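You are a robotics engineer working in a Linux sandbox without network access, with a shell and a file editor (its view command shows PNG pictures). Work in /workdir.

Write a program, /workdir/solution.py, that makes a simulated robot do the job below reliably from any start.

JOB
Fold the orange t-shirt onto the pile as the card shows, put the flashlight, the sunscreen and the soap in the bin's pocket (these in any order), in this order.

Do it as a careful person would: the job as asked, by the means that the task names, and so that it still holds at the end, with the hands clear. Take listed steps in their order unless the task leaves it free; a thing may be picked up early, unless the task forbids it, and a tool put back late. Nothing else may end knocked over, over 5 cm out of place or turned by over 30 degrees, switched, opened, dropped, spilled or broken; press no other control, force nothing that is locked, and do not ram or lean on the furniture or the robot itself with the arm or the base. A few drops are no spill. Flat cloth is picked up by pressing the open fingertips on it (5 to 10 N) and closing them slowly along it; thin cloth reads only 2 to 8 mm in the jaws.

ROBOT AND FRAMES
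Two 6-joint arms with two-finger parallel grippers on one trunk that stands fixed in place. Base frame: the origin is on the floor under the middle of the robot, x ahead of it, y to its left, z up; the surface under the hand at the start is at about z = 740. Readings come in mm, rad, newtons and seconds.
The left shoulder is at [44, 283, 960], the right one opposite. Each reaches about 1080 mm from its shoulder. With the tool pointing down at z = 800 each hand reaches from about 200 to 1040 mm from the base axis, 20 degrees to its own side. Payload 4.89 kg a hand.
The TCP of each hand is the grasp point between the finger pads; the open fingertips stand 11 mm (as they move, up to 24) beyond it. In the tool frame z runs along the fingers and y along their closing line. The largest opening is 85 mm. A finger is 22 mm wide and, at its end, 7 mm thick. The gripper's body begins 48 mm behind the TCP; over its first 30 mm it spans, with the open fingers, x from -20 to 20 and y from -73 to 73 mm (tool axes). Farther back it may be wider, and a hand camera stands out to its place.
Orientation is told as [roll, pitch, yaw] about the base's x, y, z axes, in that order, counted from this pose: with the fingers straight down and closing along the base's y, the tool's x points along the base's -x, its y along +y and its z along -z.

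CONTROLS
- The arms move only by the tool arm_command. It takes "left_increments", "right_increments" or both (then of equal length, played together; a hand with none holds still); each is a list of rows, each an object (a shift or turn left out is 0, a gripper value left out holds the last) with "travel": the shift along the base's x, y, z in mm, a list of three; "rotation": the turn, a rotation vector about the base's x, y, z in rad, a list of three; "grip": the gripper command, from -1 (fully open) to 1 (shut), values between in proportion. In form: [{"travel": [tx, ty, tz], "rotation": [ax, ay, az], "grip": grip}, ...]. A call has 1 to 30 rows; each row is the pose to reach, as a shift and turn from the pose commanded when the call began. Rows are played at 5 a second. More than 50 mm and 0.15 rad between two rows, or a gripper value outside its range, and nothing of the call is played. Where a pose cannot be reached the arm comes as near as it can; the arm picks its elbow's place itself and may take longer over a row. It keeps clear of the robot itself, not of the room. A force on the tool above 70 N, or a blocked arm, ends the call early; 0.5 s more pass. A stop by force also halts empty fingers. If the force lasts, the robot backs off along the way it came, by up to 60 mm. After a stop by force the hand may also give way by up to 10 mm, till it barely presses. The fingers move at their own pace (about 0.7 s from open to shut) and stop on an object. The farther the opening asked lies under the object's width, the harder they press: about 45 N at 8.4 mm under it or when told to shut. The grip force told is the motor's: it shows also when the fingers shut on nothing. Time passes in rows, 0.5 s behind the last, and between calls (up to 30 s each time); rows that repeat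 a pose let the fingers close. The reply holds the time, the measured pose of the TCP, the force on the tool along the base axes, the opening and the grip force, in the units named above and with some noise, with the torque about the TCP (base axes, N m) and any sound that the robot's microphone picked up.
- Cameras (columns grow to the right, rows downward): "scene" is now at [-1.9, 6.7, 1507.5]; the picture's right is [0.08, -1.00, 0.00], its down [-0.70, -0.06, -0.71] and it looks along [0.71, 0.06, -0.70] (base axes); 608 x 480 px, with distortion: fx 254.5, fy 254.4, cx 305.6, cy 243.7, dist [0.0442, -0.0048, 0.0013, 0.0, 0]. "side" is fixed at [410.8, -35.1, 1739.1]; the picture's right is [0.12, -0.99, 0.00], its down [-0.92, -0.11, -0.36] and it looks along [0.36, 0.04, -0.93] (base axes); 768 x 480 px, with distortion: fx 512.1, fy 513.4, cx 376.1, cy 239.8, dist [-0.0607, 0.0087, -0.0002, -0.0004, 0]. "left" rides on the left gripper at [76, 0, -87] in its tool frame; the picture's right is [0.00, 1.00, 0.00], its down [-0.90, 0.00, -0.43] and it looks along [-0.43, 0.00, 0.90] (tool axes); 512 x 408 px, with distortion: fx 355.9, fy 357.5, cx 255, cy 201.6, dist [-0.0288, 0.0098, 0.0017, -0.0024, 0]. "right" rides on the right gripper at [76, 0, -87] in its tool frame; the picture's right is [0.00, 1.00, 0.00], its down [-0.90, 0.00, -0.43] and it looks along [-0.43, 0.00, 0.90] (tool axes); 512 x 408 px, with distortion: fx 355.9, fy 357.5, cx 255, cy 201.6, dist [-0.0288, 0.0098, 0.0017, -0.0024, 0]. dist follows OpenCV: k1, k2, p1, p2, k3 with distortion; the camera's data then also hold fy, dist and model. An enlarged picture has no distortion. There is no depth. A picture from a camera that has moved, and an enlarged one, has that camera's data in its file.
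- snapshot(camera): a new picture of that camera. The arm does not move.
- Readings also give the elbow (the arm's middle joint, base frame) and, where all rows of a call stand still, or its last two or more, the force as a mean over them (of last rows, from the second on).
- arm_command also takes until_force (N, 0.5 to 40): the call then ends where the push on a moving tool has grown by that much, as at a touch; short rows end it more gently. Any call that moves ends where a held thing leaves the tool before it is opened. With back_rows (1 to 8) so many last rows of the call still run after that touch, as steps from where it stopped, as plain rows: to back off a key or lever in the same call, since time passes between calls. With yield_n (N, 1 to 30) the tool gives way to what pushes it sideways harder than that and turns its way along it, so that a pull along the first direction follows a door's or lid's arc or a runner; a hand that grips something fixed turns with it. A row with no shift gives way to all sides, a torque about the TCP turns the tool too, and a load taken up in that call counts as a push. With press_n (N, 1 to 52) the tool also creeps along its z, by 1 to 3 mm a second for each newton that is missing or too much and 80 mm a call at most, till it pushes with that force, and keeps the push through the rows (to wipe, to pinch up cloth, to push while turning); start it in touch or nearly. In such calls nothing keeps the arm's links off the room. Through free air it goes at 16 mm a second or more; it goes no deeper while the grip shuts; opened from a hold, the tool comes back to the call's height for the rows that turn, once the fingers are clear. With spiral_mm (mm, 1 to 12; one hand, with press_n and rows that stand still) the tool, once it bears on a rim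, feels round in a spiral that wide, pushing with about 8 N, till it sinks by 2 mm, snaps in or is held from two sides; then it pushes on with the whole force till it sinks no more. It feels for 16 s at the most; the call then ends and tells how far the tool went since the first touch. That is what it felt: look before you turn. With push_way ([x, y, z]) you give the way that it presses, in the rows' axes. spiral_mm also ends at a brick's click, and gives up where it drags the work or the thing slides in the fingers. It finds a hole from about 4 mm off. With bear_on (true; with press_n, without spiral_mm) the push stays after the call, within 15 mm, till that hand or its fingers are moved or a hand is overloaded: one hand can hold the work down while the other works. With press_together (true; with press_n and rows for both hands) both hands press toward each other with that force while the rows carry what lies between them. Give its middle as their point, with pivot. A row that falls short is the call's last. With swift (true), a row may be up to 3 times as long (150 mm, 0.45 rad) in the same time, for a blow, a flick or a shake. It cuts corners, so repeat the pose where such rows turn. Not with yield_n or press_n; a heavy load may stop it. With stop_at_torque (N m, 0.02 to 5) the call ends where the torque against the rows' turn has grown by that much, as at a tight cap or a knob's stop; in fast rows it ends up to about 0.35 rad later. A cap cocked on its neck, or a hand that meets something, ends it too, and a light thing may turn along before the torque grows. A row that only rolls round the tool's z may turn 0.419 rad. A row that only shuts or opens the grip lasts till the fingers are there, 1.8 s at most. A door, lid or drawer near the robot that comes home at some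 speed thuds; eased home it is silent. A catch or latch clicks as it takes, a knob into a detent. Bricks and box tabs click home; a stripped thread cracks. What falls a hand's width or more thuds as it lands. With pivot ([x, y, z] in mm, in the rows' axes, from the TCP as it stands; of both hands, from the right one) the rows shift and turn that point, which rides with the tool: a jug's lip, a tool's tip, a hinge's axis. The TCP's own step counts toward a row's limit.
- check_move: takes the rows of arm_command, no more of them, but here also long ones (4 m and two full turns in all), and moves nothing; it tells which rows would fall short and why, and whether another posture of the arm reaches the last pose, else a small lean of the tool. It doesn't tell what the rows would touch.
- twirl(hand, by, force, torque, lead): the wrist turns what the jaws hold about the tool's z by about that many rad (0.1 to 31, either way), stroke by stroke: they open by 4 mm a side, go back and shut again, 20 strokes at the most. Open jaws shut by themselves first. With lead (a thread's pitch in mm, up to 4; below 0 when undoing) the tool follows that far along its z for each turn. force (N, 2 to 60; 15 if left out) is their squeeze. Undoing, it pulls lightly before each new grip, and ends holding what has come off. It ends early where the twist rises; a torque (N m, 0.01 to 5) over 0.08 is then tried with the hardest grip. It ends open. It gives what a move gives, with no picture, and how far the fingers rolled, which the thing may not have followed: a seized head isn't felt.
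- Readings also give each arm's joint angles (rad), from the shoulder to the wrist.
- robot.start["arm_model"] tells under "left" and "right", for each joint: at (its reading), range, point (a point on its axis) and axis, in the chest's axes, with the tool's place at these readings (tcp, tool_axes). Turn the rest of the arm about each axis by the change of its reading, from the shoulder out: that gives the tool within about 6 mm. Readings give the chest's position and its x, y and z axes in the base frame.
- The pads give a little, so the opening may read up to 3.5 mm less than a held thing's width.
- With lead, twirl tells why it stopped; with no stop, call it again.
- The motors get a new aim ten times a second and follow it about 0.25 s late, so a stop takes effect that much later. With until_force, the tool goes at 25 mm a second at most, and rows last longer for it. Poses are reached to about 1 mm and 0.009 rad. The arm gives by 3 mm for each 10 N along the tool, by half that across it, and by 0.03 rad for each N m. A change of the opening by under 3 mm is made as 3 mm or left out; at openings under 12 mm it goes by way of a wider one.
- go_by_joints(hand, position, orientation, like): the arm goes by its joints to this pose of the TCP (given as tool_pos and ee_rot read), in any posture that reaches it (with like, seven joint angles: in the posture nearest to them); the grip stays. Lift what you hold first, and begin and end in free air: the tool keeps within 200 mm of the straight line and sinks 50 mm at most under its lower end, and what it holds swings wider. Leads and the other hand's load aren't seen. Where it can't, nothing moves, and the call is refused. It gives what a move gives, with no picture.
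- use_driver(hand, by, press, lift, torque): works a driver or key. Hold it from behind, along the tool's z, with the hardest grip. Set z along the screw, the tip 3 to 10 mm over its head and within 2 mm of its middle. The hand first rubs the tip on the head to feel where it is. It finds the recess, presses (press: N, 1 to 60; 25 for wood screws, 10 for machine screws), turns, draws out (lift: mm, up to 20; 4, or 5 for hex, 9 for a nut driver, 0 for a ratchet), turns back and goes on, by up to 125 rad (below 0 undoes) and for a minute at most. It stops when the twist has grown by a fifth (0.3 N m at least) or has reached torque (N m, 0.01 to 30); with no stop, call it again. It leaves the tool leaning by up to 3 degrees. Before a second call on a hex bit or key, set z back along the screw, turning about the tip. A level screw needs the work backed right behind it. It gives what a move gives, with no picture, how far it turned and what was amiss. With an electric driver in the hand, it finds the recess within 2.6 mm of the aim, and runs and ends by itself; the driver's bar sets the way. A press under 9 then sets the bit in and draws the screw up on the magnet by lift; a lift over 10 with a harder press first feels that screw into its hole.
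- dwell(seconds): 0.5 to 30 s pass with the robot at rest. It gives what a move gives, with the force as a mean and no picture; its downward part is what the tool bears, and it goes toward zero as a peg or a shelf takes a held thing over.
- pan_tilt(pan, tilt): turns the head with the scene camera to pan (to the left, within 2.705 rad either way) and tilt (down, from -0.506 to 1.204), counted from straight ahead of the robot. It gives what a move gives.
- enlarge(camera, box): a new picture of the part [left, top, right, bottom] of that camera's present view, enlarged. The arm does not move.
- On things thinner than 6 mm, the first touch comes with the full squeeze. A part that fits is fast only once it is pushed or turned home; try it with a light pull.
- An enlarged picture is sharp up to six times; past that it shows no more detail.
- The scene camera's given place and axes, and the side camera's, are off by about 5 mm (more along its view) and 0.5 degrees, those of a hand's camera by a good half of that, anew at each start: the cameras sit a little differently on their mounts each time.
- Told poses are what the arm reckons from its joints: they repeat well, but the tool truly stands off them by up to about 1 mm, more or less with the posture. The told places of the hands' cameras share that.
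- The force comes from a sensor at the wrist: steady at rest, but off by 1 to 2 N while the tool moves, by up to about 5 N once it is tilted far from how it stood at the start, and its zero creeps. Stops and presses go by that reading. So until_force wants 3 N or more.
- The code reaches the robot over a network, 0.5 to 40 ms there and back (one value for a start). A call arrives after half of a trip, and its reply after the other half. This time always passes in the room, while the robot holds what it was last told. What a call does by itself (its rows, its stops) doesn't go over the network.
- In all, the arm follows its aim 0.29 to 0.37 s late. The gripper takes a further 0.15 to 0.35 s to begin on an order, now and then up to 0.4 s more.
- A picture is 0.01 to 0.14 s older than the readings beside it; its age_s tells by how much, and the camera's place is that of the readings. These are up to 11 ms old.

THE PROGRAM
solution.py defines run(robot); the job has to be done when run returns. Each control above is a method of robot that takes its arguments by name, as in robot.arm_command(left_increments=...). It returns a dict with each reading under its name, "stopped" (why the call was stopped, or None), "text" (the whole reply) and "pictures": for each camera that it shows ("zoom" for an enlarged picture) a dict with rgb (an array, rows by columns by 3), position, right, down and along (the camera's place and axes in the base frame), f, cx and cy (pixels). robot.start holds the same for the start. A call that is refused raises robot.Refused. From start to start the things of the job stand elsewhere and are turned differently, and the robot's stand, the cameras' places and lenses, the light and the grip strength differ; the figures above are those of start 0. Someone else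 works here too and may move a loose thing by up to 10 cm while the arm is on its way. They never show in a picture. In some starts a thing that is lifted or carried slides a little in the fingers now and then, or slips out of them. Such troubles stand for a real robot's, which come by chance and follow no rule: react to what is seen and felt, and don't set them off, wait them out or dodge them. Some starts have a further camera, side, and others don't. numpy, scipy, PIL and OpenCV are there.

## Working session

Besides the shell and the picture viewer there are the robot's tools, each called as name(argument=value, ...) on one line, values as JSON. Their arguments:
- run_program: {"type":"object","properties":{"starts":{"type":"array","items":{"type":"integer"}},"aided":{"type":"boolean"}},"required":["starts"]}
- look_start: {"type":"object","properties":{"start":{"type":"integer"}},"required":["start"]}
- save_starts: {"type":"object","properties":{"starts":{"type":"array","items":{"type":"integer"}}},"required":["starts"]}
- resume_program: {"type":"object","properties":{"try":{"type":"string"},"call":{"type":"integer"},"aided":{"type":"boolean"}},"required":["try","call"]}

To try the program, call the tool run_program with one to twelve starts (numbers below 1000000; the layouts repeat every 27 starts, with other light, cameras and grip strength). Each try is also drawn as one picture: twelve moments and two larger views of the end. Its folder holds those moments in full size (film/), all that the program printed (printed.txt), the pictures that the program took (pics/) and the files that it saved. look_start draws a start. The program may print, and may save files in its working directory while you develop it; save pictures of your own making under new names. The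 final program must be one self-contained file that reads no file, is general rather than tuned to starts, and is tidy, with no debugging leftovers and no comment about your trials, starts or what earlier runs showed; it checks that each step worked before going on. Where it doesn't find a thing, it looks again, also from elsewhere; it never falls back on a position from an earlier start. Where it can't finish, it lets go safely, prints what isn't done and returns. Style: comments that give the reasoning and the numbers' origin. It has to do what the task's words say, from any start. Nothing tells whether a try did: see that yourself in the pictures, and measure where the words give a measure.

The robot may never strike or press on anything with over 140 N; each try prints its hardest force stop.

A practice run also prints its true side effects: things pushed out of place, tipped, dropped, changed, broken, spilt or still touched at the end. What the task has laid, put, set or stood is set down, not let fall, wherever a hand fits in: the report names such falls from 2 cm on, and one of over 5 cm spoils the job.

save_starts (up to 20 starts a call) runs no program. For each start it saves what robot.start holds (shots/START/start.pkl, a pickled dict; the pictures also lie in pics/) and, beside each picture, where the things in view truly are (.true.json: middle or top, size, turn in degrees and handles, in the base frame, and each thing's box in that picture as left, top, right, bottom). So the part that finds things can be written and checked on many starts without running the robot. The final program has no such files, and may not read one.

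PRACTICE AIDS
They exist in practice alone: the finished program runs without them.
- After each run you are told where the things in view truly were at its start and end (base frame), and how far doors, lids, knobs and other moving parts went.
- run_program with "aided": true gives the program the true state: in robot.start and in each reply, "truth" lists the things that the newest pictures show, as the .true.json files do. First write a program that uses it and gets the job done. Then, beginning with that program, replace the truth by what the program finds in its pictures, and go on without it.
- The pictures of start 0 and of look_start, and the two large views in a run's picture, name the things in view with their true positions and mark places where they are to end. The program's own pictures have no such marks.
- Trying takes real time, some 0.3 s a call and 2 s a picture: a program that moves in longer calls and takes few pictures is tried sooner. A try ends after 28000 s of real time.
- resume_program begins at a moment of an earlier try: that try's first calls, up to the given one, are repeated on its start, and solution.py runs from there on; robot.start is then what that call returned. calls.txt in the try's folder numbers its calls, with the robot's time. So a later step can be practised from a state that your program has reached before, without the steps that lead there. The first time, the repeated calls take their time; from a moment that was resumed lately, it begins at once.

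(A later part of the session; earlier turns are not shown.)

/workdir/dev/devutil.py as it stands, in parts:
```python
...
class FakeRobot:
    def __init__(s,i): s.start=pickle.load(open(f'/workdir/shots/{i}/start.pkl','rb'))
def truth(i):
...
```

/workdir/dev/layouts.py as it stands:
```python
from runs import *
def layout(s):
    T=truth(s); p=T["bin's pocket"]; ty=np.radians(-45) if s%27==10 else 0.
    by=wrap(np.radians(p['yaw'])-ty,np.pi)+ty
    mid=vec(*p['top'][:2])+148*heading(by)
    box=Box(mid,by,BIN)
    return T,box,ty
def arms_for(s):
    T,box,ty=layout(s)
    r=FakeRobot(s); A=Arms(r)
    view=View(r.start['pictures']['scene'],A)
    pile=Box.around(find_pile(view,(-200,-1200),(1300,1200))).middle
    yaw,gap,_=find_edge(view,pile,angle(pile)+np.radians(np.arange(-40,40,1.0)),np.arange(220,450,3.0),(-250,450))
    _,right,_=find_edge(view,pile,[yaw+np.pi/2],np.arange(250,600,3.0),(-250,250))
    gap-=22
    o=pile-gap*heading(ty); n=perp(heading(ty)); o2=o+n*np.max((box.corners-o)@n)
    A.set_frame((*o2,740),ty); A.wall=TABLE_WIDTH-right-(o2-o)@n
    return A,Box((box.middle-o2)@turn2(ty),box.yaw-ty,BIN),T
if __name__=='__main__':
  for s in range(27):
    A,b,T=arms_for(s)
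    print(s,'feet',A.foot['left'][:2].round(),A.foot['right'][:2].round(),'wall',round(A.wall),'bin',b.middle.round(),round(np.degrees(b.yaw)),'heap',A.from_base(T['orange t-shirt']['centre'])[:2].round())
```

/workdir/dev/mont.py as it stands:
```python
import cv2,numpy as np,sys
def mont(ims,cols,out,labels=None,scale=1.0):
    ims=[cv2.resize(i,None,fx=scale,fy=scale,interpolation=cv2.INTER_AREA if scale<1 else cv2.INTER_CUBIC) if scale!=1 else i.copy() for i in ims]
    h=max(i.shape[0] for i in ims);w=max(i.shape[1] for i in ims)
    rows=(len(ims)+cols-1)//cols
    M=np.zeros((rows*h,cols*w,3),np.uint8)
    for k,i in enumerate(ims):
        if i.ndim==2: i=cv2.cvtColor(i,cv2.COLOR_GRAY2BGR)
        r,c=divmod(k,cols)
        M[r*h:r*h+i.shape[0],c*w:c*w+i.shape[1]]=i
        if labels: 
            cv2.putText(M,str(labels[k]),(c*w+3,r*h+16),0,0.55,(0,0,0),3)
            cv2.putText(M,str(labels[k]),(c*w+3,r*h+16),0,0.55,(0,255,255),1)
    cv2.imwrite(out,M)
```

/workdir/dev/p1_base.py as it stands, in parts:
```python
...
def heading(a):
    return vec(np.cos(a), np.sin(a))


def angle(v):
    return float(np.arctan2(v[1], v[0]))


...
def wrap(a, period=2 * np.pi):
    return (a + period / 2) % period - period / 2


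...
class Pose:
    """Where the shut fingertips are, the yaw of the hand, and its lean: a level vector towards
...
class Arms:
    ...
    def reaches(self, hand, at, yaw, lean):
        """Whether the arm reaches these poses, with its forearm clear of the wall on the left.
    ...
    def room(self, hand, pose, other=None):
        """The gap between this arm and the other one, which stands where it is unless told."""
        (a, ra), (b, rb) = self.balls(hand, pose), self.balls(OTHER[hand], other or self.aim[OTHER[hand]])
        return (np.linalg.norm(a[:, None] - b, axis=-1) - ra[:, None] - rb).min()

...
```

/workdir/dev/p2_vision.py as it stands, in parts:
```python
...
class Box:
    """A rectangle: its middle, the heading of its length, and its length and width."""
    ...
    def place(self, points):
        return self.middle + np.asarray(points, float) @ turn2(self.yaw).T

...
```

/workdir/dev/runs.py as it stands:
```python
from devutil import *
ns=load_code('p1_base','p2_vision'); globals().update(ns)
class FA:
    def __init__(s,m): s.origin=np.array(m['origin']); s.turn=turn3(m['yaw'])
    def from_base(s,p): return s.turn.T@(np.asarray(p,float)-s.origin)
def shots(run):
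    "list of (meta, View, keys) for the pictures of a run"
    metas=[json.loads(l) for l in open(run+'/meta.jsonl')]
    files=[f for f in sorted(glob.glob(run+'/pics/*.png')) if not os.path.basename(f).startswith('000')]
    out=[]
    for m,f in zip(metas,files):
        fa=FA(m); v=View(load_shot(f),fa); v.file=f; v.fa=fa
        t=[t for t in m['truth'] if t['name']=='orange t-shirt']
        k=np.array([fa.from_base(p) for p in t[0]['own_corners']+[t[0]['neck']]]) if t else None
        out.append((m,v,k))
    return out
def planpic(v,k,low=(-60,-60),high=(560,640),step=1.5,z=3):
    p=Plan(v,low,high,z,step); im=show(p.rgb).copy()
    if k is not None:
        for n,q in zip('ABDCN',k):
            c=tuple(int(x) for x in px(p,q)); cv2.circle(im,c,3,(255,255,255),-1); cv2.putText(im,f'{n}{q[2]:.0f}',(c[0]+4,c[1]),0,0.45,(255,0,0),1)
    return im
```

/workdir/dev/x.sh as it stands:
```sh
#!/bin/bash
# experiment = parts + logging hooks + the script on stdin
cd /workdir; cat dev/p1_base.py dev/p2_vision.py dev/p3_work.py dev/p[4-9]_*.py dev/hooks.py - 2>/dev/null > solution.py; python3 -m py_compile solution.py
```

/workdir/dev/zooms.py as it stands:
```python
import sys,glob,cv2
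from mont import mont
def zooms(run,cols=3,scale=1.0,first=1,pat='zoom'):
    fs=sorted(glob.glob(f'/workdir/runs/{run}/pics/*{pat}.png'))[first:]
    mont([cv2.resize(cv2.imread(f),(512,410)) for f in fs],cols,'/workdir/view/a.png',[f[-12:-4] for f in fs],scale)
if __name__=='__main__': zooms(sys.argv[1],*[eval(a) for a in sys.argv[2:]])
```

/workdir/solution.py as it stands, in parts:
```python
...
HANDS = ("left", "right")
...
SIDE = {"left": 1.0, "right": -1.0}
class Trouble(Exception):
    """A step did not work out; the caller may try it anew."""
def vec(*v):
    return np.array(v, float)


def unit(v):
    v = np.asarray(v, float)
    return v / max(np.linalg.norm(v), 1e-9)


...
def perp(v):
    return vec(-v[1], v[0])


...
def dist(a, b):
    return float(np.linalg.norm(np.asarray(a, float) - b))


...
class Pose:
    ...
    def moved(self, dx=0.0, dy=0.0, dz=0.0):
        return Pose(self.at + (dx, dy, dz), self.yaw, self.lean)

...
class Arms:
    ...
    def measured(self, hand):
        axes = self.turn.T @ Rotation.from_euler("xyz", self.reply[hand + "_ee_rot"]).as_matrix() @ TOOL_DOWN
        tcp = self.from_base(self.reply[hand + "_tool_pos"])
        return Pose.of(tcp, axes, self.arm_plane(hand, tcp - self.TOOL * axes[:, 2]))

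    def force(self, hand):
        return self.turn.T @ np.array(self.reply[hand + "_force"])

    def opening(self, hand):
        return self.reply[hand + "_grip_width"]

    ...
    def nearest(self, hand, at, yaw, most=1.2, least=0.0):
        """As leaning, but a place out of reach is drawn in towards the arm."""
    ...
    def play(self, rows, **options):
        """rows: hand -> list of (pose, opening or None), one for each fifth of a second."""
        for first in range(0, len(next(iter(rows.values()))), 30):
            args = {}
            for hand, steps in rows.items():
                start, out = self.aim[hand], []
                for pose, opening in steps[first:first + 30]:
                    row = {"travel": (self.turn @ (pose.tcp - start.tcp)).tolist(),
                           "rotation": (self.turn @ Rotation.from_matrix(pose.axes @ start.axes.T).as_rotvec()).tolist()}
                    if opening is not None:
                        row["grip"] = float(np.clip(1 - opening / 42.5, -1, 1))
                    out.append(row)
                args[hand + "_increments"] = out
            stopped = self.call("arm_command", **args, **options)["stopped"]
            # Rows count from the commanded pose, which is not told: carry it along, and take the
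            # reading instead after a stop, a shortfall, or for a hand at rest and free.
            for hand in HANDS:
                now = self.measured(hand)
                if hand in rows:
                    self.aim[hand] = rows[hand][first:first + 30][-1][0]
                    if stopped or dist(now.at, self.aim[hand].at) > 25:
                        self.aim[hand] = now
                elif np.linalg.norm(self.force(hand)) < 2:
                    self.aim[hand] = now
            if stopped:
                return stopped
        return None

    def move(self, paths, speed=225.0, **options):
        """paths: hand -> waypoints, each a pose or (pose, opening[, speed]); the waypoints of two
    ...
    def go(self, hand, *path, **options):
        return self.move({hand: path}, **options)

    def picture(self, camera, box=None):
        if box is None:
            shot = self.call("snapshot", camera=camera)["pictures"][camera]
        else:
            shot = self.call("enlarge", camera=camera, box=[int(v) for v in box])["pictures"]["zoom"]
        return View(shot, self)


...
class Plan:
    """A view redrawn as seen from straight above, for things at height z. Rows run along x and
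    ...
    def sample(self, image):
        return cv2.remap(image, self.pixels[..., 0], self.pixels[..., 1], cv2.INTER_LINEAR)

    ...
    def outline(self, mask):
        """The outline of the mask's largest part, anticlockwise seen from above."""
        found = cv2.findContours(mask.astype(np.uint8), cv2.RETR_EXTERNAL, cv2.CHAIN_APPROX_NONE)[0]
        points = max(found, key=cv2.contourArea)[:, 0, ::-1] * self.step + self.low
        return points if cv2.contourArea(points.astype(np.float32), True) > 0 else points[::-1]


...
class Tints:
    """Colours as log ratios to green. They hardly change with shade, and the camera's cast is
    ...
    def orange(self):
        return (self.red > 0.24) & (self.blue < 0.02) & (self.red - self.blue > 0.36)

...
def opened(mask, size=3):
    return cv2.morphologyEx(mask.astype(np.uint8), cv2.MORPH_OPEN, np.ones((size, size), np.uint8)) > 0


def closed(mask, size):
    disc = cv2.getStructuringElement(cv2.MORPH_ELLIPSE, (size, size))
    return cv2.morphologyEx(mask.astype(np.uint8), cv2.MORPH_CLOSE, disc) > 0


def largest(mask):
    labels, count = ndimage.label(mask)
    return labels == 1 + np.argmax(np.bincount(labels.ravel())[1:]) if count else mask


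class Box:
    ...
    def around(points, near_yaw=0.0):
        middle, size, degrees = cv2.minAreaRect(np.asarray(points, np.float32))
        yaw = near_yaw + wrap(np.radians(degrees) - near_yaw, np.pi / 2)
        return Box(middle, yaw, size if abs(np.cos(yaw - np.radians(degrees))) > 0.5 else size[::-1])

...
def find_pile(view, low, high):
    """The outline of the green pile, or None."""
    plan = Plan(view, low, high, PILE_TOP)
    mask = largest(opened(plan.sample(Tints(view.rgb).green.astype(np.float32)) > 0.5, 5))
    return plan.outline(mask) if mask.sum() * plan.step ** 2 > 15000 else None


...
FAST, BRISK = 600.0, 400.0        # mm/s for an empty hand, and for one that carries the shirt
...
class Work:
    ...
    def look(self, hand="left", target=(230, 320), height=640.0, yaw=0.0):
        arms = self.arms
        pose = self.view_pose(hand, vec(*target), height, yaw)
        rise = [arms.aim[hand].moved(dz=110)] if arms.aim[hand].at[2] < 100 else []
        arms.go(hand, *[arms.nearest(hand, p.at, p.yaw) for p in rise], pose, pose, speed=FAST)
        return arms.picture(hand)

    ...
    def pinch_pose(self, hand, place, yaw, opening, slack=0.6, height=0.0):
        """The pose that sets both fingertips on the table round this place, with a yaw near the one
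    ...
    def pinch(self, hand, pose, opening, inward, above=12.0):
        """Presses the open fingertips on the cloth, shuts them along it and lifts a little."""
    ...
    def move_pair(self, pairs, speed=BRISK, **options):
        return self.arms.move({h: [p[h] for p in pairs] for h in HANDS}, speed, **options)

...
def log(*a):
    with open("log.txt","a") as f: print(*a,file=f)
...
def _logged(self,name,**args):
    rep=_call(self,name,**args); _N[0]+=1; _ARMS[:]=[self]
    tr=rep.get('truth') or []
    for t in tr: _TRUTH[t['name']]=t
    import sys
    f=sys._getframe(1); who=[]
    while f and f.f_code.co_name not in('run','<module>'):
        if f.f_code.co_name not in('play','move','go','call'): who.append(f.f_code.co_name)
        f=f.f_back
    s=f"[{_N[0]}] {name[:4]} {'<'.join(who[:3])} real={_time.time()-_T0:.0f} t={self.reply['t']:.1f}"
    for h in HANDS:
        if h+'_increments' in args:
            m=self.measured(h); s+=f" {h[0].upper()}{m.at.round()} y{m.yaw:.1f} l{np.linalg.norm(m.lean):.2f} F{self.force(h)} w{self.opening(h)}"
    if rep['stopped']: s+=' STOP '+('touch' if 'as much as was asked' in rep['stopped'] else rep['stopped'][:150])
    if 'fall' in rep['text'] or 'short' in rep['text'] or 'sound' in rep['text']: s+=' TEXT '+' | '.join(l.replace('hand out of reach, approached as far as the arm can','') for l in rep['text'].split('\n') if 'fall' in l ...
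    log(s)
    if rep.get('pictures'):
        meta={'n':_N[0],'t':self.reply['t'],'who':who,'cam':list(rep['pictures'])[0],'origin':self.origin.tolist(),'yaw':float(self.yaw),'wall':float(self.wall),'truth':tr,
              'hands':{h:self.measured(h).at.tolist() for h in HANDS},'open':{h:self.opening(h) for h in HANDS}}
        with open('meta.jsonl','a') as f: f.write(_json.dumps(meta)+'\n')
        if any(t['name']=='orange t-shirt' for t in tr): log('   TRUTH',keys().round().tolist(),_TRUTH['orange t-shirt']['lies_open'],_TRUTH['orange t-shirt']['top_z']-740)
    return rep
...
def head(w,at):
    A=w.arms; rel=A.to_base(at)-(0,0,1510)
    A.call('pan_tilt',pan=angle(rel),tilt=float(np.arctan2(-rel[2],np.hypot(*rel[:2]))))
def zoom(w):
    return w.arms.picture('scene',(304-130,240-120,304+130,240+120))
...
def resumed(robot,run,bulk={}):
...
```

View /workdir/view/a.png

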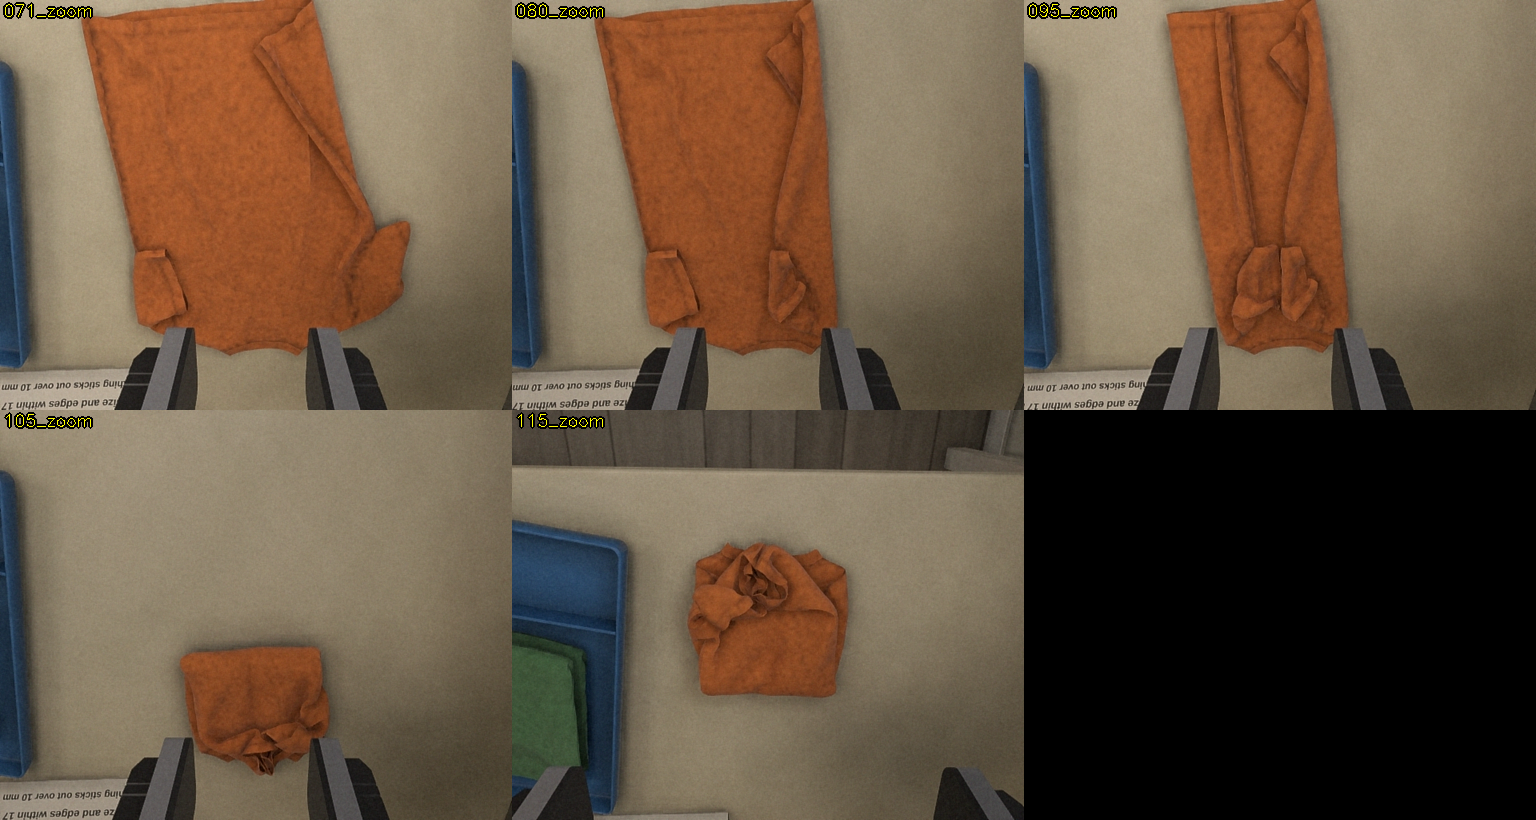

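```bash
cd /workdir/dev; cat > feas.py <<'EOF'
from layouts import *
import itertools,time
def options(A,hand,at,line,pinch,most):
    "list of (cost,pose) "
    out=[]
    plane=angle(np.asarray(at)-A.foot[hand])
    for yaw in (plane+wrap(line-plane),plane+wrap(line+np.pi-plane)):
        if pinch: leans=[t*heading(line) for t in np.arange(-most,most+.01,0.1)]
        else: leans=[t*heading(plane+a) for t in np.arange(0,most+.01,0.15) for a in (-0.8,-0.4,0,0.4,0.8)]
        ok=A.reaches(hand,np.array(at,float),yaw,np.array(leans))
        out+=[(np.linalg.norm(l),Pose(at,yaw,l)) for l,o in zip(leans,ok) if o]
    return sorted(out,key=lambda c:c[0])[:40]
def best(A,r,l,pinch,most):
    line=angle(np.array(l)-r)
    R=options(A,'right',r,line,pinch,most); L=options(A,'left',l,line,pinch,most)
    for c,a,b in sorted(((max(a[0],b[0])+0.1*(a[0]+b[0]),a[1],b[1]) for a in R for b in L),key=lambda c:c[0])[:500]:
        if A.room('right',a,b)>5: return '%.1f/%.1f'%(np.linalg.norm(a.lean),np.linalg.norm(b.lean))
    return ' -R-  ' if not R else ' -L-  ' if not L else ' room '
if __name__=='__main__':
  print('s  feet | th90 pinch, end | th0 pinch,end | far-edge pinch | pile far z270, near z60')
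  for s in (0,1,2,3,4,7,8,9,10,13,14,17,21,24):
    A,b,T=arms_for(s)
    pile=Box(b.place((53,0)),b.yaw,(229,189))
    P=lambda x,y,z:(*pile.place((x,y)),z)
    print(s,A.foot['left'][:2].round(),A.foot['right'][:2].round(),'|',best(A,(35,40,0),(185,40,0),1,.8),best(A,(35,235,20),(185,235,20),0,1.3),'|',
      best(A,(25,45,0),(25,195,0),1,.8),best(A,(220,45,20),(220,195,20),0,1.3),'|',best(A,(215,45,0),(215,195,0),1,.8),'|',
      best(A,P(125,-75,270),P(125,75,270),0,1.5),best(A,P(-100,-75,60),P(-100,75,60),0,1.3),pile.middle.round())
EOF
time python3 feas.py
```

```text
s  feet | th90 pinch, end | th0 pinch,end | far-edge pinch | pile far z270, near z60
0 [-517.  234.] [-517. -606.] | 0.2/0.1 0.4/0.0 | 0.0/0.0 0.3/0.0 | 0.5/0.0 | 0.6/0.6 0.0/0.0 [ 295. -174.]
1 [-572.  400.] [-572. -440.] | 0.2/0.1  room  | 0.0/0.0 0.1/0.0 | 0.1/0.0 | 0.6/0.9 0.0/0.0 [ 270. -140.]
2 [-562.  313.] [-562. -527.] | 0.2/0.1 0.4/0.0 | 0.0/0.0 0.3/0.0 | 0.4/0.0 | 0.6/1.2 0.0/0.0 [ 298. -182.]
3 [-549.  304.] [-549. -536.] | 0.2/0.1 0.4/0.0 | 0.0/0.0 0.3/0.0 | 0.4/0.0 | 1.1/1.1 0.0/0.0 [ 349. -147.]
4 [-511.  396.] [-511. -444.] | 0.2/0.1 0.4/0.0 | 0.0/0.0 0.0/0.0 | 0.0/0.0 | 0.4/0.7 0.0/0.0 [ 276. -137.]
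7 [-565.  230.] [-565. -610.] | 0.2/0.1 0.6/0.0 | 0.0/0.0 0.6/0.0 |  -R-   | 0.8/0.9 0.0/0.0 [ 299. -166.]
8 [-514.  217.] [-514. -623.] | 0.2/0.1 0.6/0.0 | 0.0/0.0 0.4/0.0 | 0.5/0.0 | 0.8/0.4 0.0/0.0 [ 300. -162.]
9 [-531.  255.] [-531. -585.] | 0.2/0.1 0.4/0.0 | 0.0/0.0 0.3/0.0 | 0.5/0.0 | 0.6/0.4 0.0/0.0 [ 278. -154.]
10 [-825.  315.] [-231. -279.] |  room   room  | 0.0/0.0 0.0/0.7 |  -L-   |  -L-   0.0/0.9 [ 286. -145.]
13 [-518.  198.] [-518. -642.] | 0.2/0.1 0.6/0.0 | 0.0/0.0 0.4/0.0 | 0.7/0.0 | 0.7/0.4 0.0/0.0 [ 283. -152.]
14 [-518.  140.] [-518. -700.] | 0.2/0.1  -R-   | 0.1/0.0 0.8/0.0 |  -R-   | 0.6/0.6 0.0/0.0 [ 290. -186.]
17 [-514.  197.] [-514. -643.] | 0.2/0.1 0.6/0.0 | 0.0/0.0 0.4/0.0 | 0.6/0.0 | 0.7/0.4 0.0/0.0 [ 302. -138.]
21 [-504.  180.] [-504. -660.] | 0.2/0.1 0.8/0.0 | 0.0/0.0 0.4/0.0 | 0.7/0.0 | 0.9/0.6 0.0/0.0 [ 330. -142.]
24 [-525.  191.] [-525. -649.] | 0.2/0.1 0.7/0.0 | 0.0/0.0 0.4/0.0 | 0.8/0.0 | 0.9/0.7 0.0/0.0 [ 327. -150.]
real	0m5.287s
user	0m4.933s
sys	0m0.654s
```

```bash
cd /workdir; cat > dev/e7.py <<'EOF'

def mirror(p,a,b):
    d=unit(b-a); r=p-a; return a+2*(r@d)*d-r
def arc(w,hand,shift,end_z,high,n=8):
    A=w.arms; a=A.aim[hand]; L=np.linalg.norm(shift); path=[]
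    for t in np.linspace(0,np.pi,n+1)[1:]:
        s=(1-np.cos(t))/2
        p=Pose((*(a.at[:2]+s*shift),a.at[2]*(1-s)+end_z*s+high*L/2*np.sin(t)),a.yaw,a.lean)
        path.append(p if A.reaches(hand,p.at,p.yaw,p.lean) else A.nearest(hand,p.at,p.yaw))
    return path
def fold(w,moves,close,opening,end_z=10,high=0.8,speed=150):
    A=w.arms
    for h,(p,q) in moves.items():
        w.pinch(h,w.pinch_pose(h,p,angle(close)+np.pi/2,opening,slack=0.3),opening,unit(q-p))
    A.move({h:arc(w,h,q-p,end_z,high) for h,(p,q) in moves.items()},speed)
    A.move({h:[(A.aim[h],24.),(A.aim[h].moved(*(unit(q-p)*6),20),24.),(A.aim[h].moved(*(unit(q-p)*6),60),85.)] for h,(p,q) in moves.items()})
def see(w,t=(240,250),height=560):
    w.look(target=t,height=height); return w.arms.picture('left',(70,0,442,296))
def packet(w,view,yaw,z=8):
    plan=Plan(view,(-120,-400),(560,w.arms.wall),z,2.)
    mask=largest(closed(opened(plan.sample(Tints(view.rgb).orange.astype(np.float32))>0.5),5))
    b=Box.around(plan.outline(mask),yaw); log('box',b.middle,b.yaw,b.size); return b
def slide(w,p,q,close,turn,z=0.,hand='left'):
    A=w.arms
    def path(yaw):
        out=[]
        for s in np.linspace(0,1,7):
            y=yaw+s*turn; at=(*(p+s*(q-p)),z)
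            t=next((t for t in sorted(np.arange(-.9,.91,.05),key=abs) if A.reaches(hand,vec(*at),y,t*heading(y))),None)
            if t is None: return None
            out.append(Pose(at,y,t*heading(y)))
        return out
    ps=min((x for x in (path(close+np.pi/2+k*np.pi) for k in range(-3,3)) if x),key=lambda x:sum(np.linalg.norm(a.lean)+0.05*abs(a.yaw) for a in x))
    A.go(hand,(ps[0].moved(dz=90),85.),(ps[0].moved(dz=14),85.,200),speed=FAST); A.go(hand,ps[0].moved(dz=-22),until_force=4)
    dz=A.aim[hand].at[2]-1.5-z
    A.go(hand,*[a.moved(dz=dz) for a in ps],speed=120); log('pressed',A.force(hand)); A.go(hand,A.aim[hand].moved(dz=40))
def duo(w,at,yaws,near,pinch=None):
    "poses for both hands; near: wanted leans"
    A=w.arms; opts={}
    for h in HANDS:
        c=[]
        for yaw in yaws[h]:
            if pinch is not None: leans=near[h]+np.arange(-.9,.91,.05)[:,None]*heading(yaw)
            else:
                g=np.arange(-1.4,1.41,.1); leans=np.stack(np.meshgrid(g,g),-1).reshape(-1,2); leans=leans[np.linalg.norm(leans,axis=1)<1.45]
            ok=A.reaches(h,np.array(at[h],float),yaw,leans)
            c+=[(dist(l,near[h])**2+0.02*abs(yaw-angle(np.array(at[h])-A.foot[h])),yaw,l) for l in leans[ok]]
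        opts[h]=[(k,Pose(at[h],y,l)) for k,y,l in sorted(c,key=lambda x:x[0])[:40]]
    for k,l,r in sorted(((a[0]+b[0],a[1],b[1]) for a in opts['left'] for b in opts['right']),key=lambda x:x[0])[:600]:
        if A.room('left',l,r)>8: return {'left':l,'right':r}
    raise Trouble('no pair at %s'%at)
def carry(w,points):
    "points: (middle xyz, line, wanted lean)"
    A=w.arms; rel=A.aim['left'].at-A.aim['right'].at; span=np.linalg.norm(rel[:2]); line0=angle(rel); out=[]
    for mid,line,lean in points:
        at={h:vec(*mid)+(*(SIDE[h]*span/2*heading(line)),0) for h in HANDS}
        out.append(duo(w,at,{h:[A.aim[h].yaw+line-line0] for h in HANDS},{h:np.array(lean,float) for h in HANDS}))
    log('leans',[[p[h].lean.round(1).tolist() for h in HANDS] for p in out])
    return out
def pinch_both(w,mid,line,span,opening,lean,inward,z=0.):
    A=w.arms
    at={h:(*(mid+SIDE[h]*span/2*heading(line)),z) for h in HANDS}
    p=duo(w,at,{h:[line+k*np.pi for k in (-2,-1,0,1)] for h in HANDS},{h:lean for h in HANDS},pinch=True)
    A.move({h:[(p[h].moved(dz=70),opening)] for h in HANDS},FAST)
    for h in HANDS: w.pinch(h,p[h],opening,inward,above=12+z*2)
def away(w):
    A=w.arms; A.move({'right':[A.aim['right'].moved(dz=80),A.nearest('right',(60,-330,400),0.)],'left':[A.aim['left'].moved(dz=80)]},FAST)
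def main(robot):
    w=resumed(robot,'009_start0'); A=w.arms
    o=vec(30.5,224.5); ax=unit(vec(462,270)-o); n=perp(ax)
    P=lambda u,v:o+v*ax+u*n
    fold(w,{'left':(P(137,16),P(2*91-137,26))},n,30.)
    fold(w,{'left':(P(174,300),P(2*94-174,308))},n,30.)
    fold(w,{'right':(P(-137,16),P(-2*93+137,16)),'left':(P(-146,310),P(-2*94+146,310))},n,30.,end_z=14)
    away(w)
    b=packet(w,see(w),0.)
    slide(w,b.middle,vec(12+b.size[0]/2,125),b.yaw,-b.yaw)
    b=packet(w,see(w,(240,150)),0.); ax=heading(b.yaw); n=perp(ax); o=b.middle-ax*b.size[0]/2
    pinch_both(w,P(0,13),b.yaw+np.pi/2,150,30.,vec(0,0),ax)
    D=150; line=b.yaw+np.pi/2; v0=13-D; v1=b.size[0]-25-13-D
    pts=[((*P(0,-20),30),line,(0,0)),((*P(0,v0+12),40),line,(0,0))]
    for t in np.linspace(0,np.pi,9)[2:]:
        s=(1-np.cos(t))/2; pts.append(((*P(0,v0+s*(v1-v0)),20*s+0.8*(v1-v0)/2*np.sin(t)),line,-0.3*s*ax))
    w.move_pair(carry(w,pts),200)
    A.move({h:[(A.aim[h],24.),(A.aim[h].moved(*(ax*8),20),24.),(A.aim[h].moved(*(ax*8),60),85.)] for h in HANDS})
    away(w)
    b=packet(w,see(w,(180,150),450),0.)
    slide(w,b.middle,vec(125,40+b.size[0]/2),b.yaw+np.pi/2,np.pi/2-b.yaw,z=10)
    b=packet(w,see(w,(130,150),450),np.pi/2); ax=heading(b.yaw); o=b.middle-ax*b.size[0]/2
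    v=see(w,w.bin.place((53,0)),450); pile=Box.around(find_pile(v,(0,-450),(600,150)),w.bin.yaw); log('pile',pile.middle,pile.yaw,pile.size)
    head(w,vec(250,-100,150))
    pinch_both(w,P(0,9),b.yaw-np.pi/2,140,45.,0.25*ax,ax,z=4.)
    L=b.size[0]; line=pile.yaw+np.pi/2; f=heading(pile.yaw); half=pile.size[0]/2
    l0=b.yaw-np.pi/2; Q=lambda x,z:(*pile.place((x,0)),z)
    w.move_pair(carry(w,[((*P(0,30),110),l0,(0,0)),((*P(0,40),L+100),l0,(0,0)),((200,-40,L+100),(l0+line)/2,(0,0)),(Q(half-20,L+90),line,0.4*f),(Q(half+5,L+65),line,0.5*f),(Q(half+5,L+65),line,0.5*f)]),200)
    zoom(w)
    w.move_pair(carry(w,[(Q(half,L+40),line,0.5*f),(Q(half-35,L+10),line,0.5*f),(Q(half-110,L-45),line,0.5*f),(Q(-half+45,105),line,0.6*f),(Q(-half+12,60),line,0.7*f)]),150)
    zoom(w)
    A.move({h:[(A.aim[h],30.),(A.aim[h].moved(*(-f*20),20),30.),(A.aim[h].moved(*(-f*30),60),85.)] for h in HANDS})
    away(w)
    b=packet(w,see(w,pile.middle,450),pile.yaw,58)
    zoom(w)
    slide(w,b.middle,b.middle+(-15,15),b.yaw+np.pi/2,0.1,z=56)
    b=packet(w,see(w,pile.middle,450),pile.yaw,58)
    slide(w,b.middle,pile.middle,b.yaw+np.pi/2,pile.yaw-b.yaw,z=56)
    b=packet(w,see(w,pile.middle,450),pile.yaw,58)
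EOF
dev/x.sh < dev/e7.py
cat > dev/dry.py <<'EOF'
"kinematic dry run of solution.py with a fake robot: catches plain coding errors"
import sys,os,pickle,json,glob,numpy as np,cv2
from scipy.spatial.transform import Rotation as R
class Refused(Exception): pass
class Robot:
    Refused=Refused
    def __init__(s,i,pics):
        s.start=pickle.load(open(f'/workdir/shots/{i}/start.pkl','rb')); s.st={k:v for k,v in s.start.items() if k!='pictures'}; s.st.update(text='',stopped=None); s.pics=pics; s.n=0
    def rep(s,**k): return {**s.st,'pictures':{},**k}
    def arm_command(s,until_force=None,swift=False,**k):
        for h in ('left','right'):
            rows=k.get(h+'_increments')
            if not rows: continue
            assert len(rows)<=30
            last=np.zeros(3); lr=R.identity()
            for r in rows:
                t=np.array(r['travel']); q=R.from_rotvec(r['rotation']); m=3 if swift else 1
                assert np.linalg.norm(t-last)<=50*m and (q*lr.inv()).magnitude()<=0.15*m,('row too long',t-last,(q*lr.inv()).magnitude())
                last,lr=t,q
                if 'grip' in r: s.st[h+'_grip_width']=max(4.,42.5*(1-r['grip']))
            s.st[h+'_tool_pos']=(np.array(s.st[h+'_tool_pos'])+last*(0.5 if until_force else 1)).tolist()
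            s.st[h+'_ee_rot']=(lr*R.from_euler('xyz',s.st[h+'_ee_rot'])).as_euler('xyz').tolist()
        s.st['t']+=0.5+0.2*len(rows or k.get('left_increments'))
        return s.rep(stopped='as much as was asked' if until_force else None)
    def pan_tilt(s,**k): return s.rep()
    def dwell(s,**k): return s.rep()
    def snapshot(s,camera): return s.rep(pictures={camera:s.start['pictures'][camera]})
    def enlarge(s,camera,box): return s.rep(pictures={'zoom':s.start['pictures'][camera]})
def load():
    os.makedirs('/tmp/dry_start0',exist_ok=True); os.chdir('/tmp/dry_start0'); open('log.txt','w').close()
    ns={}; exec(compile(open('/workdir/solution.py').read(),'solution.py','exec'),ns); return ns
EOF
cd dev; python3 - <<'EOF'
from dry import *
ns=load(); Box=ns['Box']
boxes=iter([Box((240,243),.09,(443,185)),Box((233,125),0,(443,185)),Box((190,125),0,(225,190)),Box((125,152),1.57,(225,190))]+[Box((295,-174),-.17,(225,190))]*4)
ns['packet']=lambda *a:next(boxes); ns['find_pile']=lambda *a:Box((295,-174),-.17,(229,189)).corners
ns['run'](Robot(0,None)); print(''.join(l for l in open('log.txt') if not l.startswith('[') )); print(open('log.txt').readlines()[-1])
EOF
```

```text
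frame [565.6 188.6 740. ] bin [ 248.9 -165.4] -0.17549019845326191 resumed 009_start0 [-0.006986584642299065, -0.004986584642299008]
pinched left [ 32.  362.4   0.7] 4.0 [0. 0. 0.]
pinched left [310.6 429.    0.7] 4.0 [0. 0. 0.]
pinched right [60.8 89.9  0.7] 4.0 [0. 0. 0.]
pinched left [354.1 111.8   0.7] 4.0 [0. 0. 0.]
pressed [0. 0. 0.]
pinched left [ 24.5 200.    0.7] 4.0 [0. 0. 0.]
pinched right [24.5 50.   0.7] 4.0 [0. 0. 0.]
leans [[[0.0, 0.0], [0.0, 0.0]], [[0.0, 0.0], [0.0, 0.0]], [[0.0, 0.0], [0.0, 0.0]], [[-0.1, 0.0], [-0.1, 0.0]], [[-0.2, 0.0], [-0.1, 0.1]], [[-0.2, 0.0], [0.0, 0.2]], [[-0.3, 0.0], [0.1, 0.4]], [[-0.3, 0.0], [0.2, 0.4]], [[-0.3, 0.0], [0.2, 0.5]]]
pressed [0. 0. 0.]
pile [ 295. -174.] -0.1700000918660633 [229. 189.]
pinched left [194.9  48.4   8.7] 4.0 [0. 0. 0.]
pinched right [54.9 48.6  8.7] 4.0 [0. 0. 0.]
leans [[[-0.2, 0.0], [0.2, 0.0]], [[-0.2, 0.0], [0.2, 0.1]], [[-0.1, -0.2], [0.2, 0.1]], [[0.4, -0.3], [0.4, 0.1]], [[0.5, -0.3], [0.5, 0.1]], [[0.5, -0.3], [0.5, 0.1]]]
leans [[[0.5, -0.3], [0.5, 0.1]], [[0.5, -0.3], [0.5, 0.1]], [[0.5, -0.3], [0.5, 0.1]], [[0.5, -0.3], [0.6, 0.1]], [[0.6, -0.3], [0.7, 0.1]]]
pressed [0. 0. 0.]
pressed [0. 0. 0.]

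[84] enla picture<see<main real=1 t=89.2
```

resume_program(try="009_start0", call=46, aided=true)

```text
start 0: the program ran to its end; ended at 215 s after 84 calls; force stops 0; side effects: none; picture: runs/012_start0/film.png
truly, at the start (base frame, mm): orange t-shirt middle [921.0, 360.0, 766.0], its own corners (two of the hem, then the upper outer ends) [[939.0, 356.0, 741.0], [899.0, 409.0, 741.0], [873.0, 443.0, 745.0], [995.0, 295.0, 741.0]], the middle of its top edge [908.0, 475.0, 741.0], 24% lying open; flashlight middle [763.0, -334.0, 755.0], turned -36.0 degrees; bin's pocket top [674.0, 46.0, 744.0], turned 170.0 degrees; sunscreen middle [883.0, -295.0, 787.0], turned -111.0 degrees; soap middle [758.0, -204.0, 754.0], turned -84.0 degrees
truly, at the end (base frame, mm): orange t-shirt middle [841.0, 14.0, 797.0], its own corners (two of the hem, then the upper outer ends) [[943.0, 69.0, 798.0], [887.0, -66.0, 793.0], [875.0, -19.0, 792.0], [916.0, 60.0, 803.0]], the middle of its top edge [969.0, 15.0, 787.0], 33% lying open; flashlight middle [763.0, -334.0, 755.0], turned -36.0 degrees; bin's pocket top [674.0, 46.0, 744.0], turned 170.0 degrees; sunscreen middle [883.0, -295.0, 787.0], turned -111.0 degrees; soap middle [758.0, -204.0, 754.0], turned -84.0 degrees; folded green t-shirt middle [871.0, 11.0, 775.0], turned -98.0 degrees; camp bin middle [819.0, 21.0, 758.0], turned -100.0 degrees; folded green t-shirt middle [870.0, 8.0, 754.0], turned -101.0 degrees
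```

```bash
cd /workdir; grep -v -e snap -e enla -e 'look<' runs/012_start0/log.txt | tail -n +22 | cut -c1-190; cd dev; python3 zooms.py 012_start0 4 0.85
```

```text
[17] arm_ fold<main real=276 t=111.6 L[344. 215.  13.] y0.1 l0.01 F[ 0.3 -0.2  0.6] w3.6 R[ 52. 178.  14.] y0.1 l0.24 F[ 0.9  0.1 -0.2] w3.1
[18] arm_ fold<main real=293 t=115.0 L[343. 221.  73.] y0.1 l0.00 F[ 0.4 -0.3  0.3] w84.8 R[ 52. 183.  74.] y0.1 l0.24 F[ 1.1  1.1 -1.4] w85.3
[19] arm_ away<main real=297 t=118.0 L[343. 222. 154.] y0.1 l0.00 F[-0.  -0.8  0. ] w85.3 R[  61. -330.  399.] y0.0 l0.00 F[0.1 0.1 0.5] w85.3
   TRUTH [[36.0, 209.0, 16.0], [54.0, 236.0, 15.0], [344.0, 302.0, 24.0], [385.0, 229.0, 14.0], [454.0, 268.0, 2.0]] 0.54 45.0
   TRUTH [[36.0, 209.0, 16.0], [54.0, 236.0, 15.0], [344.0, 302.0, 24.0], [385.0, 229.0, 14.0], [454.0, 268.0, 2.0]] 0.54 45.0
box [240.4 242.4] 0.10409993766545744 [444.5 196.9]
[23] arm_ slide<main real=307 t=122.7 L[240. 243.  14.] y-1.5 l0.00 F[-0.  -0.1  0.6] w84.8
[24] arm_ slide<main real=320 t=124.7 L[241. 243. -10.] y-1.5 l0.00 F[-0.6 -0.4  2. ] w85.3 STOP touch
[25] arm_ slide<main real=335 t=126.7 L[234. 125. -10.] y-1.6 l0.00 F[0.1 1.3 4.4] w85.3
pressed [0.1 1.3 4.4]
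[26] arm_ slide<main real=341 t=127.6 L[233. 125.  28.] y-1.6 l0.00 F[-0.2 -0.5  0. ] w84.8
   TRUTH [[31.0, 123.0, 16.0], [51.0, 149.0, 14.0], [338.0, 180.0, 24.0], [374.0, 109.0, 14.0], [447.0, 145.0, 2.0]] 0.52 45.0
   TRUTH [[31.0, 123.0, 16.0], [51.0, 149.0, 14.0], [338.0, 180.0, 24.0], [374.0, 109.0, 14.0], [447.0, 145.0, 2.0]] 0.52 45.0
box [234. 136.] 0.0 [428. 196.]
[30] arm_ pinch_both<main real=353 t=131.4 L[ 33. 211.  69.] y-1.6 l0.00 F[ 0.4 -0.5 -0.1] w30.4 R[33. 61. 70.] y1.6 l0.00 F[0.5 0.3 0.5] w30.0
[31] arm_ pinch<pinch_both<main real=356 t=132.7 L[ 32. 211.  12.] y-1.6 l0.00 F[-0.1 -0.7  0.6] w30.4
[32] arm_ pinch<pinch_both<main real=365 t=134.0 L[ 32. 211.   4.] y-1.6 l0.00 F[ 0.3 -0.1  2.8] w30.4 STOP touch
[33] arm_ pinch<pinch_both<main real=378 t=135.5 L[ 33. 211.   4.] y-1.6 l0.00 F[-0.2  0.2  5.4] w1.7
pinched left [ 32.4 211.    2.4] 1.7 [-0.2  0.2  5.4]
[34] arm_ pinch<pinch_both<main real=389 t=136.7 R[33. 61. 12.] y1.6 l0.00 F[-0.8  0.2  0.5] w30.4
[35] arm_ pinch<pinch_both<main real=404 t=138.1 R[33. 61.  3.] y1.6 l0.00 F[ 0.4 -0.3  2.1] w30.4 STOP touch
[36] arm_ pinch<pinch_both<main real=425 t=140.1 R[34. 61.  4.] y1.6 l0.00 F[1.4 0.6 3.9] w4.8
pinched right [33.4 61.3  1.9] 4.8 [1.4 0.6 3.9]
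leans [[[0.0, 0.0], [0.0, 0.0]], [[0.0, 0.0], [0.0, 0.0]], [[0.0, 0.0], [0.0, 0.0]], [[-0.1, 0.0], [-0.1, 0.0]], [[-0.2, 0.0], [-0.1, 0.1]], [[-0.2, 0.0], [0.0, 0.3]], [[-0.3, 0.0], [0.1, 0.
[37] arm_ move_pair<main real=479 t=145.7 L[260. 211.  19.] y-1.6 l0.30 F[ 0.1 -0.5  0.4] w1.7 R[259.  61.  20.] y1.6 l0.54 F[ 1.6  1.9 -1.7] w3.6
[38] arm_ main real=495 t=149.1 L[268. 211.  78.] y-1.6 l0.30 F[ 0.4 -0.1  0.5] w85.3 R[266.  61.  79.] y1.6 l0.54 F[ 1.9  1.8 -3. ] w85.3
[39] arm_ away<main real=497 t=152.0 L[268. 212. 158.] y-1.6 l0.30 F[ 0.7 -0.7  0.4] w85.3 R[  60. -330.  399.] y0.0 l0.00 F[-0.7 -0.2  0.2] w85.3
   TRUTH [[298.0, 117.0, 7.0], [261.0, 153.0, 20.0], [202.0, 151.0, 19.0], [228.0, 68.0, 10.0], [306.0, 94.0, 2.0]] 0.3 41.0
   TRUTH [[298.0, 117.0, 7.0], [261.0, 153.0, 20.0], [202.0, 151.0, 19.0], [228.0, 68.0, 10.0], [306.0, 94.0, 2.0]] 0.3 41.0
box [200.5 110.4] -0.02040540658829615 [229.7 220.6]
[43] arm_ slide<main real=509 t=156.5 L[201. 111.  23.] y-0.0 l0.00 F[-0.  -0.4  0.5] w85.3
[44] arm_ slide<main real=527 t=158.5 L[202. 110.  -0.] y-0.0 l0.00 F[-0.4 -0.2  2.7] w85.3 STOP touch
[45] arm_ slide<main real=575 t=163.2 L[125. 155.  -1.] y1.6 l0.01 F[ 1.1 -1.4  4. ] w85.3
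pressed [ 1.1 -1.4  4. ]
[46] arm_ slide<main real=582 t=164.0 L[125. 156.  37.] y1.6 l0.00 F[ 0.5 -0.4 -0.7] w85.3
   TRUTH [[131.0, 257.0, 4.0], [92.0, 222.0, 19.0], [91.0, 163.0, 16.0], [172.0, 182.0, 11.0], [155.0, 262.0, 2.0]] 0.31 38.0
   TRUTH [[131.0, 257.0, 4.0], [92.0, 222.0, 19.0], [91.0, 163.0, 16.0], [172.0, 182.0, 11.0], [155.0, 262.0, 2.0]] 0.31 38.0
box [131.1 161.6] 1.4438235970806983 [234.1 222.3]
   TRUTH [[131.0, 257.0, 4.0], [92.0, 222.0, 19.0], [91.0, 163.0, 16.0], [172.0, 182.0, 11.0], [155.0, 262.0, 2.0]] 0.31 38.0
   TRUTH [[131.0, 257.0, 4.0], [92.0, 222.0, 19.0], [91.0, 163.0, 16.0], [172.0, 182.0, 11.0], [155.0, 262.0, 2.0]] 0.31 38.0
pile [ 289.8 -177.7] -0.14189708446300225 [222.3 177.6]
[53] pan_ head<main real=592 t=169.0
[54] arm_ pinch_both<main real=595 t=171.6 L[186.  45.  73.] y-0.1 l0.32 F[-0.3 -0.8  0.4] w45.1 R[48. 64. 74.] y-0.1 l0.32 F[ 0.6  0.4 -1. ] w45.1
[55] arm_ pinch<pinch_both<main real=604 t=173.8 L[186.  46.  23.] y-0.1 l0.32 F[-0.  -0.7  0.7] w45.1
[56] arm_ pinch<pinch_both<main real=619 t=175.4 L[186.  46.   7.] y-0.1 l0.32 F[-0.  -0.6  2. ] w45.1 STOP touch
[57] arm_ pinch<pinch_both<main real=640 t=177.0 L[186.  46.   8.] y-0.1 l0.32 F[-0.5 -0.3  1.8] w2.3
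pinched left [186.2  46.1   6. ] 2.3 [-0.5 -0.3  1.8]
[58] arm_ pinch<pinch_both<main real=679 t=179.1 R[47. 63. 24.] y-0.1 l0.32 F[ 1.2  0.4 -0.3] w45.1
[59] arm_ pinch<pinch_both<main real=716 t=180.9 R[47. 63.  6.] y-0.1 l0.32 F[1.3 0.7 1. ] w45.1 STOP touch
[60] arm_ pinch<pinch_both<main real=737 t=182.3 R[47. 64. 12.] y-0.1 l0.33 F[0.6 2.4 6.9] w6.7
pinched right [46.8 62.9  4.8] 6.7 [0.6 2.4 6.9]
leans [[[-0.2, 0.0], [0.2, 0.0]], [[-0.2, 0.0], [0.2, 0.2]], [[-0.1, -0.2], [0.2, 0.1]], [[0.4, -0.3], [0.4, 0.1]], [[0.5, -0.3], [0.5, 0.1]], [[0.5, -0.3], [0.5, 0.1]]]
[61] arm_ move_pair<main real=832 t=188.5 L[ 415. -125.  299.] y1.4 l0.58 F[ 0.   0.3 -1.9] w2.1 R[ 395. -264.  299.] y1.4 l0.51 F[ 2.   0.1 -1. ] w5.7
   TRUTH [[388.0, -142.0, 85.0], [399.0, -273.0, 138.0], [391.0, -226.0, 164.0], [413.0, -156.0, 130.0], [426.0, -189.0, 82.0]] 0.11 316.0
leans [[[0.5, -0.3], [0.5, 0.1]], [[0.5, -0.3], [0.5, 0.1]], [[0.5, -0.3], [0.5, 0.1]], [[0.5, -0.3], [0.6, 0.1]], [[0.6, -0.3], [0.7, 0.1]]]
[63] arm_ move_pair<main real=897 t=192.8 L[201. -94.  60.] y1.4 l0.67 F[-0.1 -0.2 -1.2] w2.1 R[ 182. -234.   61.] y1.4 l0.71 F[ 4.5 -0.9  0.6] w5.7
   TRUTH [[376.0, -122.0, 63.0], [316.0, -254.0, 53.0], [307.0, -212.0, 52.0], [346.0, -130.0, 70.0], [402.0, -177.0, 47.0]] 0.32 81.0
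[65] arm_ main real=918 t=195.3 L[172. -90. 120.] y1.4 l0.67 F[ 0.2  0.6 -2.4] w85.3 R[ 152. -229.  120.] y1.4 l0.71 F[ 3.1 -0.4 -1.8] w84.8
[66] arm_ away<main real=920 t=197.0 L[172. -90. 200.] y1.4 l0.67 F[-0.3  0.  -1.9] w85.3 R[  59. -331.  401.] y0.0 l0.01 F[-0.5  0.4 -0.2] w84.8
   TRUTH [[378.0, -124.0, 61.0], [317.0, -255.0, 53.0], [308.0, -212.0, 51.0], [348.0, -131.0, 68.0], [403.0, -178.0, 47.0]] 0.33 83.0
   TRUTH [[378.0, -124.0, 61.0], [317.0, -255.0, 53.0], [308.0, -212.0, 51.0], [348.0, -131.0, 68.0], [403.0, -178.0, 47.0]] 0.33 83.0
box [ 281.3 -173.6] -0.01999727715124172 [247.6 225.4]
   TRUTH [[378.0, -124.0, 61.0], [317.0, -255.0, 53.0], [308.0, -212.0, 51.0], [348.0, -131.0, 68.0], [403.0, -178.0, 47.0]] 0.33 83.0
[71] arm_ slide<main real=931 t=200.3 L[ 282. -173.   70.] y-0.0 l0.00 F[ 0.1 -0.5  0.1] w85.3
[72] arm_ slide<main real=948 t=202.4 L[ 282. -173.   43.] y-0.0 l0.00 F[-0.3 -0.4  2.4] w85.3 STOP touch
[73] arm_ slide<main real=973 t=204.5 L[ 267. -159.   41.] y0.1 l0.00 F[ 2.1 -1.9  3.1] w85.7
pressed [ 2.1 -1.9  3.1]
[74] arm_ slide<main real=982 t=205.3 L[ 266. -159.   80.] y0.1 l0.00 F[ 0.3 -0.2 -0.3] w85.3
   TRUTH [[361.0, -108.0, 64.0], [314.0, -243.0, 53.0], [302.0, -200.0, 51.0], [333.0, -117.0, 66.0], [390.0, -158.0, 47.0]] 0.33 82.0
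   TRUTH [[361.0, -108.0, 64.0], [314.0, -243.0, 53.0], [302.0, -200.0, 51.0], [333.0, -117.0, 66.0], [390.0, -158.0, 47.0]] 0.33 82.0
box [ 272. -162.] -1.6653345369377348e-16 [244. 228.]
[78] arm_ slide<main real=990 t=208.3 L[ 272. -162.   69.] y-0.0 l0.00 F[ 0.5  0.1 -0.4] w85.3
[79] arm_ slide<main real=1003 t=210.5 L[ 272. -162.   42.] y-0.0 l0.00 F[-0.3 -0.3  2.8] w85.3 STOP touch
[80] arm_ slide<main real=1025 t=212.5 L[ 289. -178.   41.] y-0.1 l0.00 F[-1.6  1.1  3.7] w85.3
pressed [-1.6  1.1  3.7]
[81] arm_ slide<main real=1032 t=213.4 L[ 290. -178.   79.] y-0.1 l0.00 F[ 0.5 -0.2 -0.4] w85.3
   TRUTH [[377.0, -121.0, 58.0], [321.0, -256.0, 53.0], [309.0, -209.0, 52.0], [350.0, -130.0, 63.0], [403.0, -175.0, 47.0]] 0.33 82.0
   TRUTH [[377.0, -121.0, 58.0], [321.0, -256.0, 53.0], [309.0, -209.0, 52.0], [350.0, -130.0, 63.0], [403.0, -175.0, 47.0]] 0.33 82.0
box [ 282. -172.] -1.6653345369377348e-16 [248. 224.]
```

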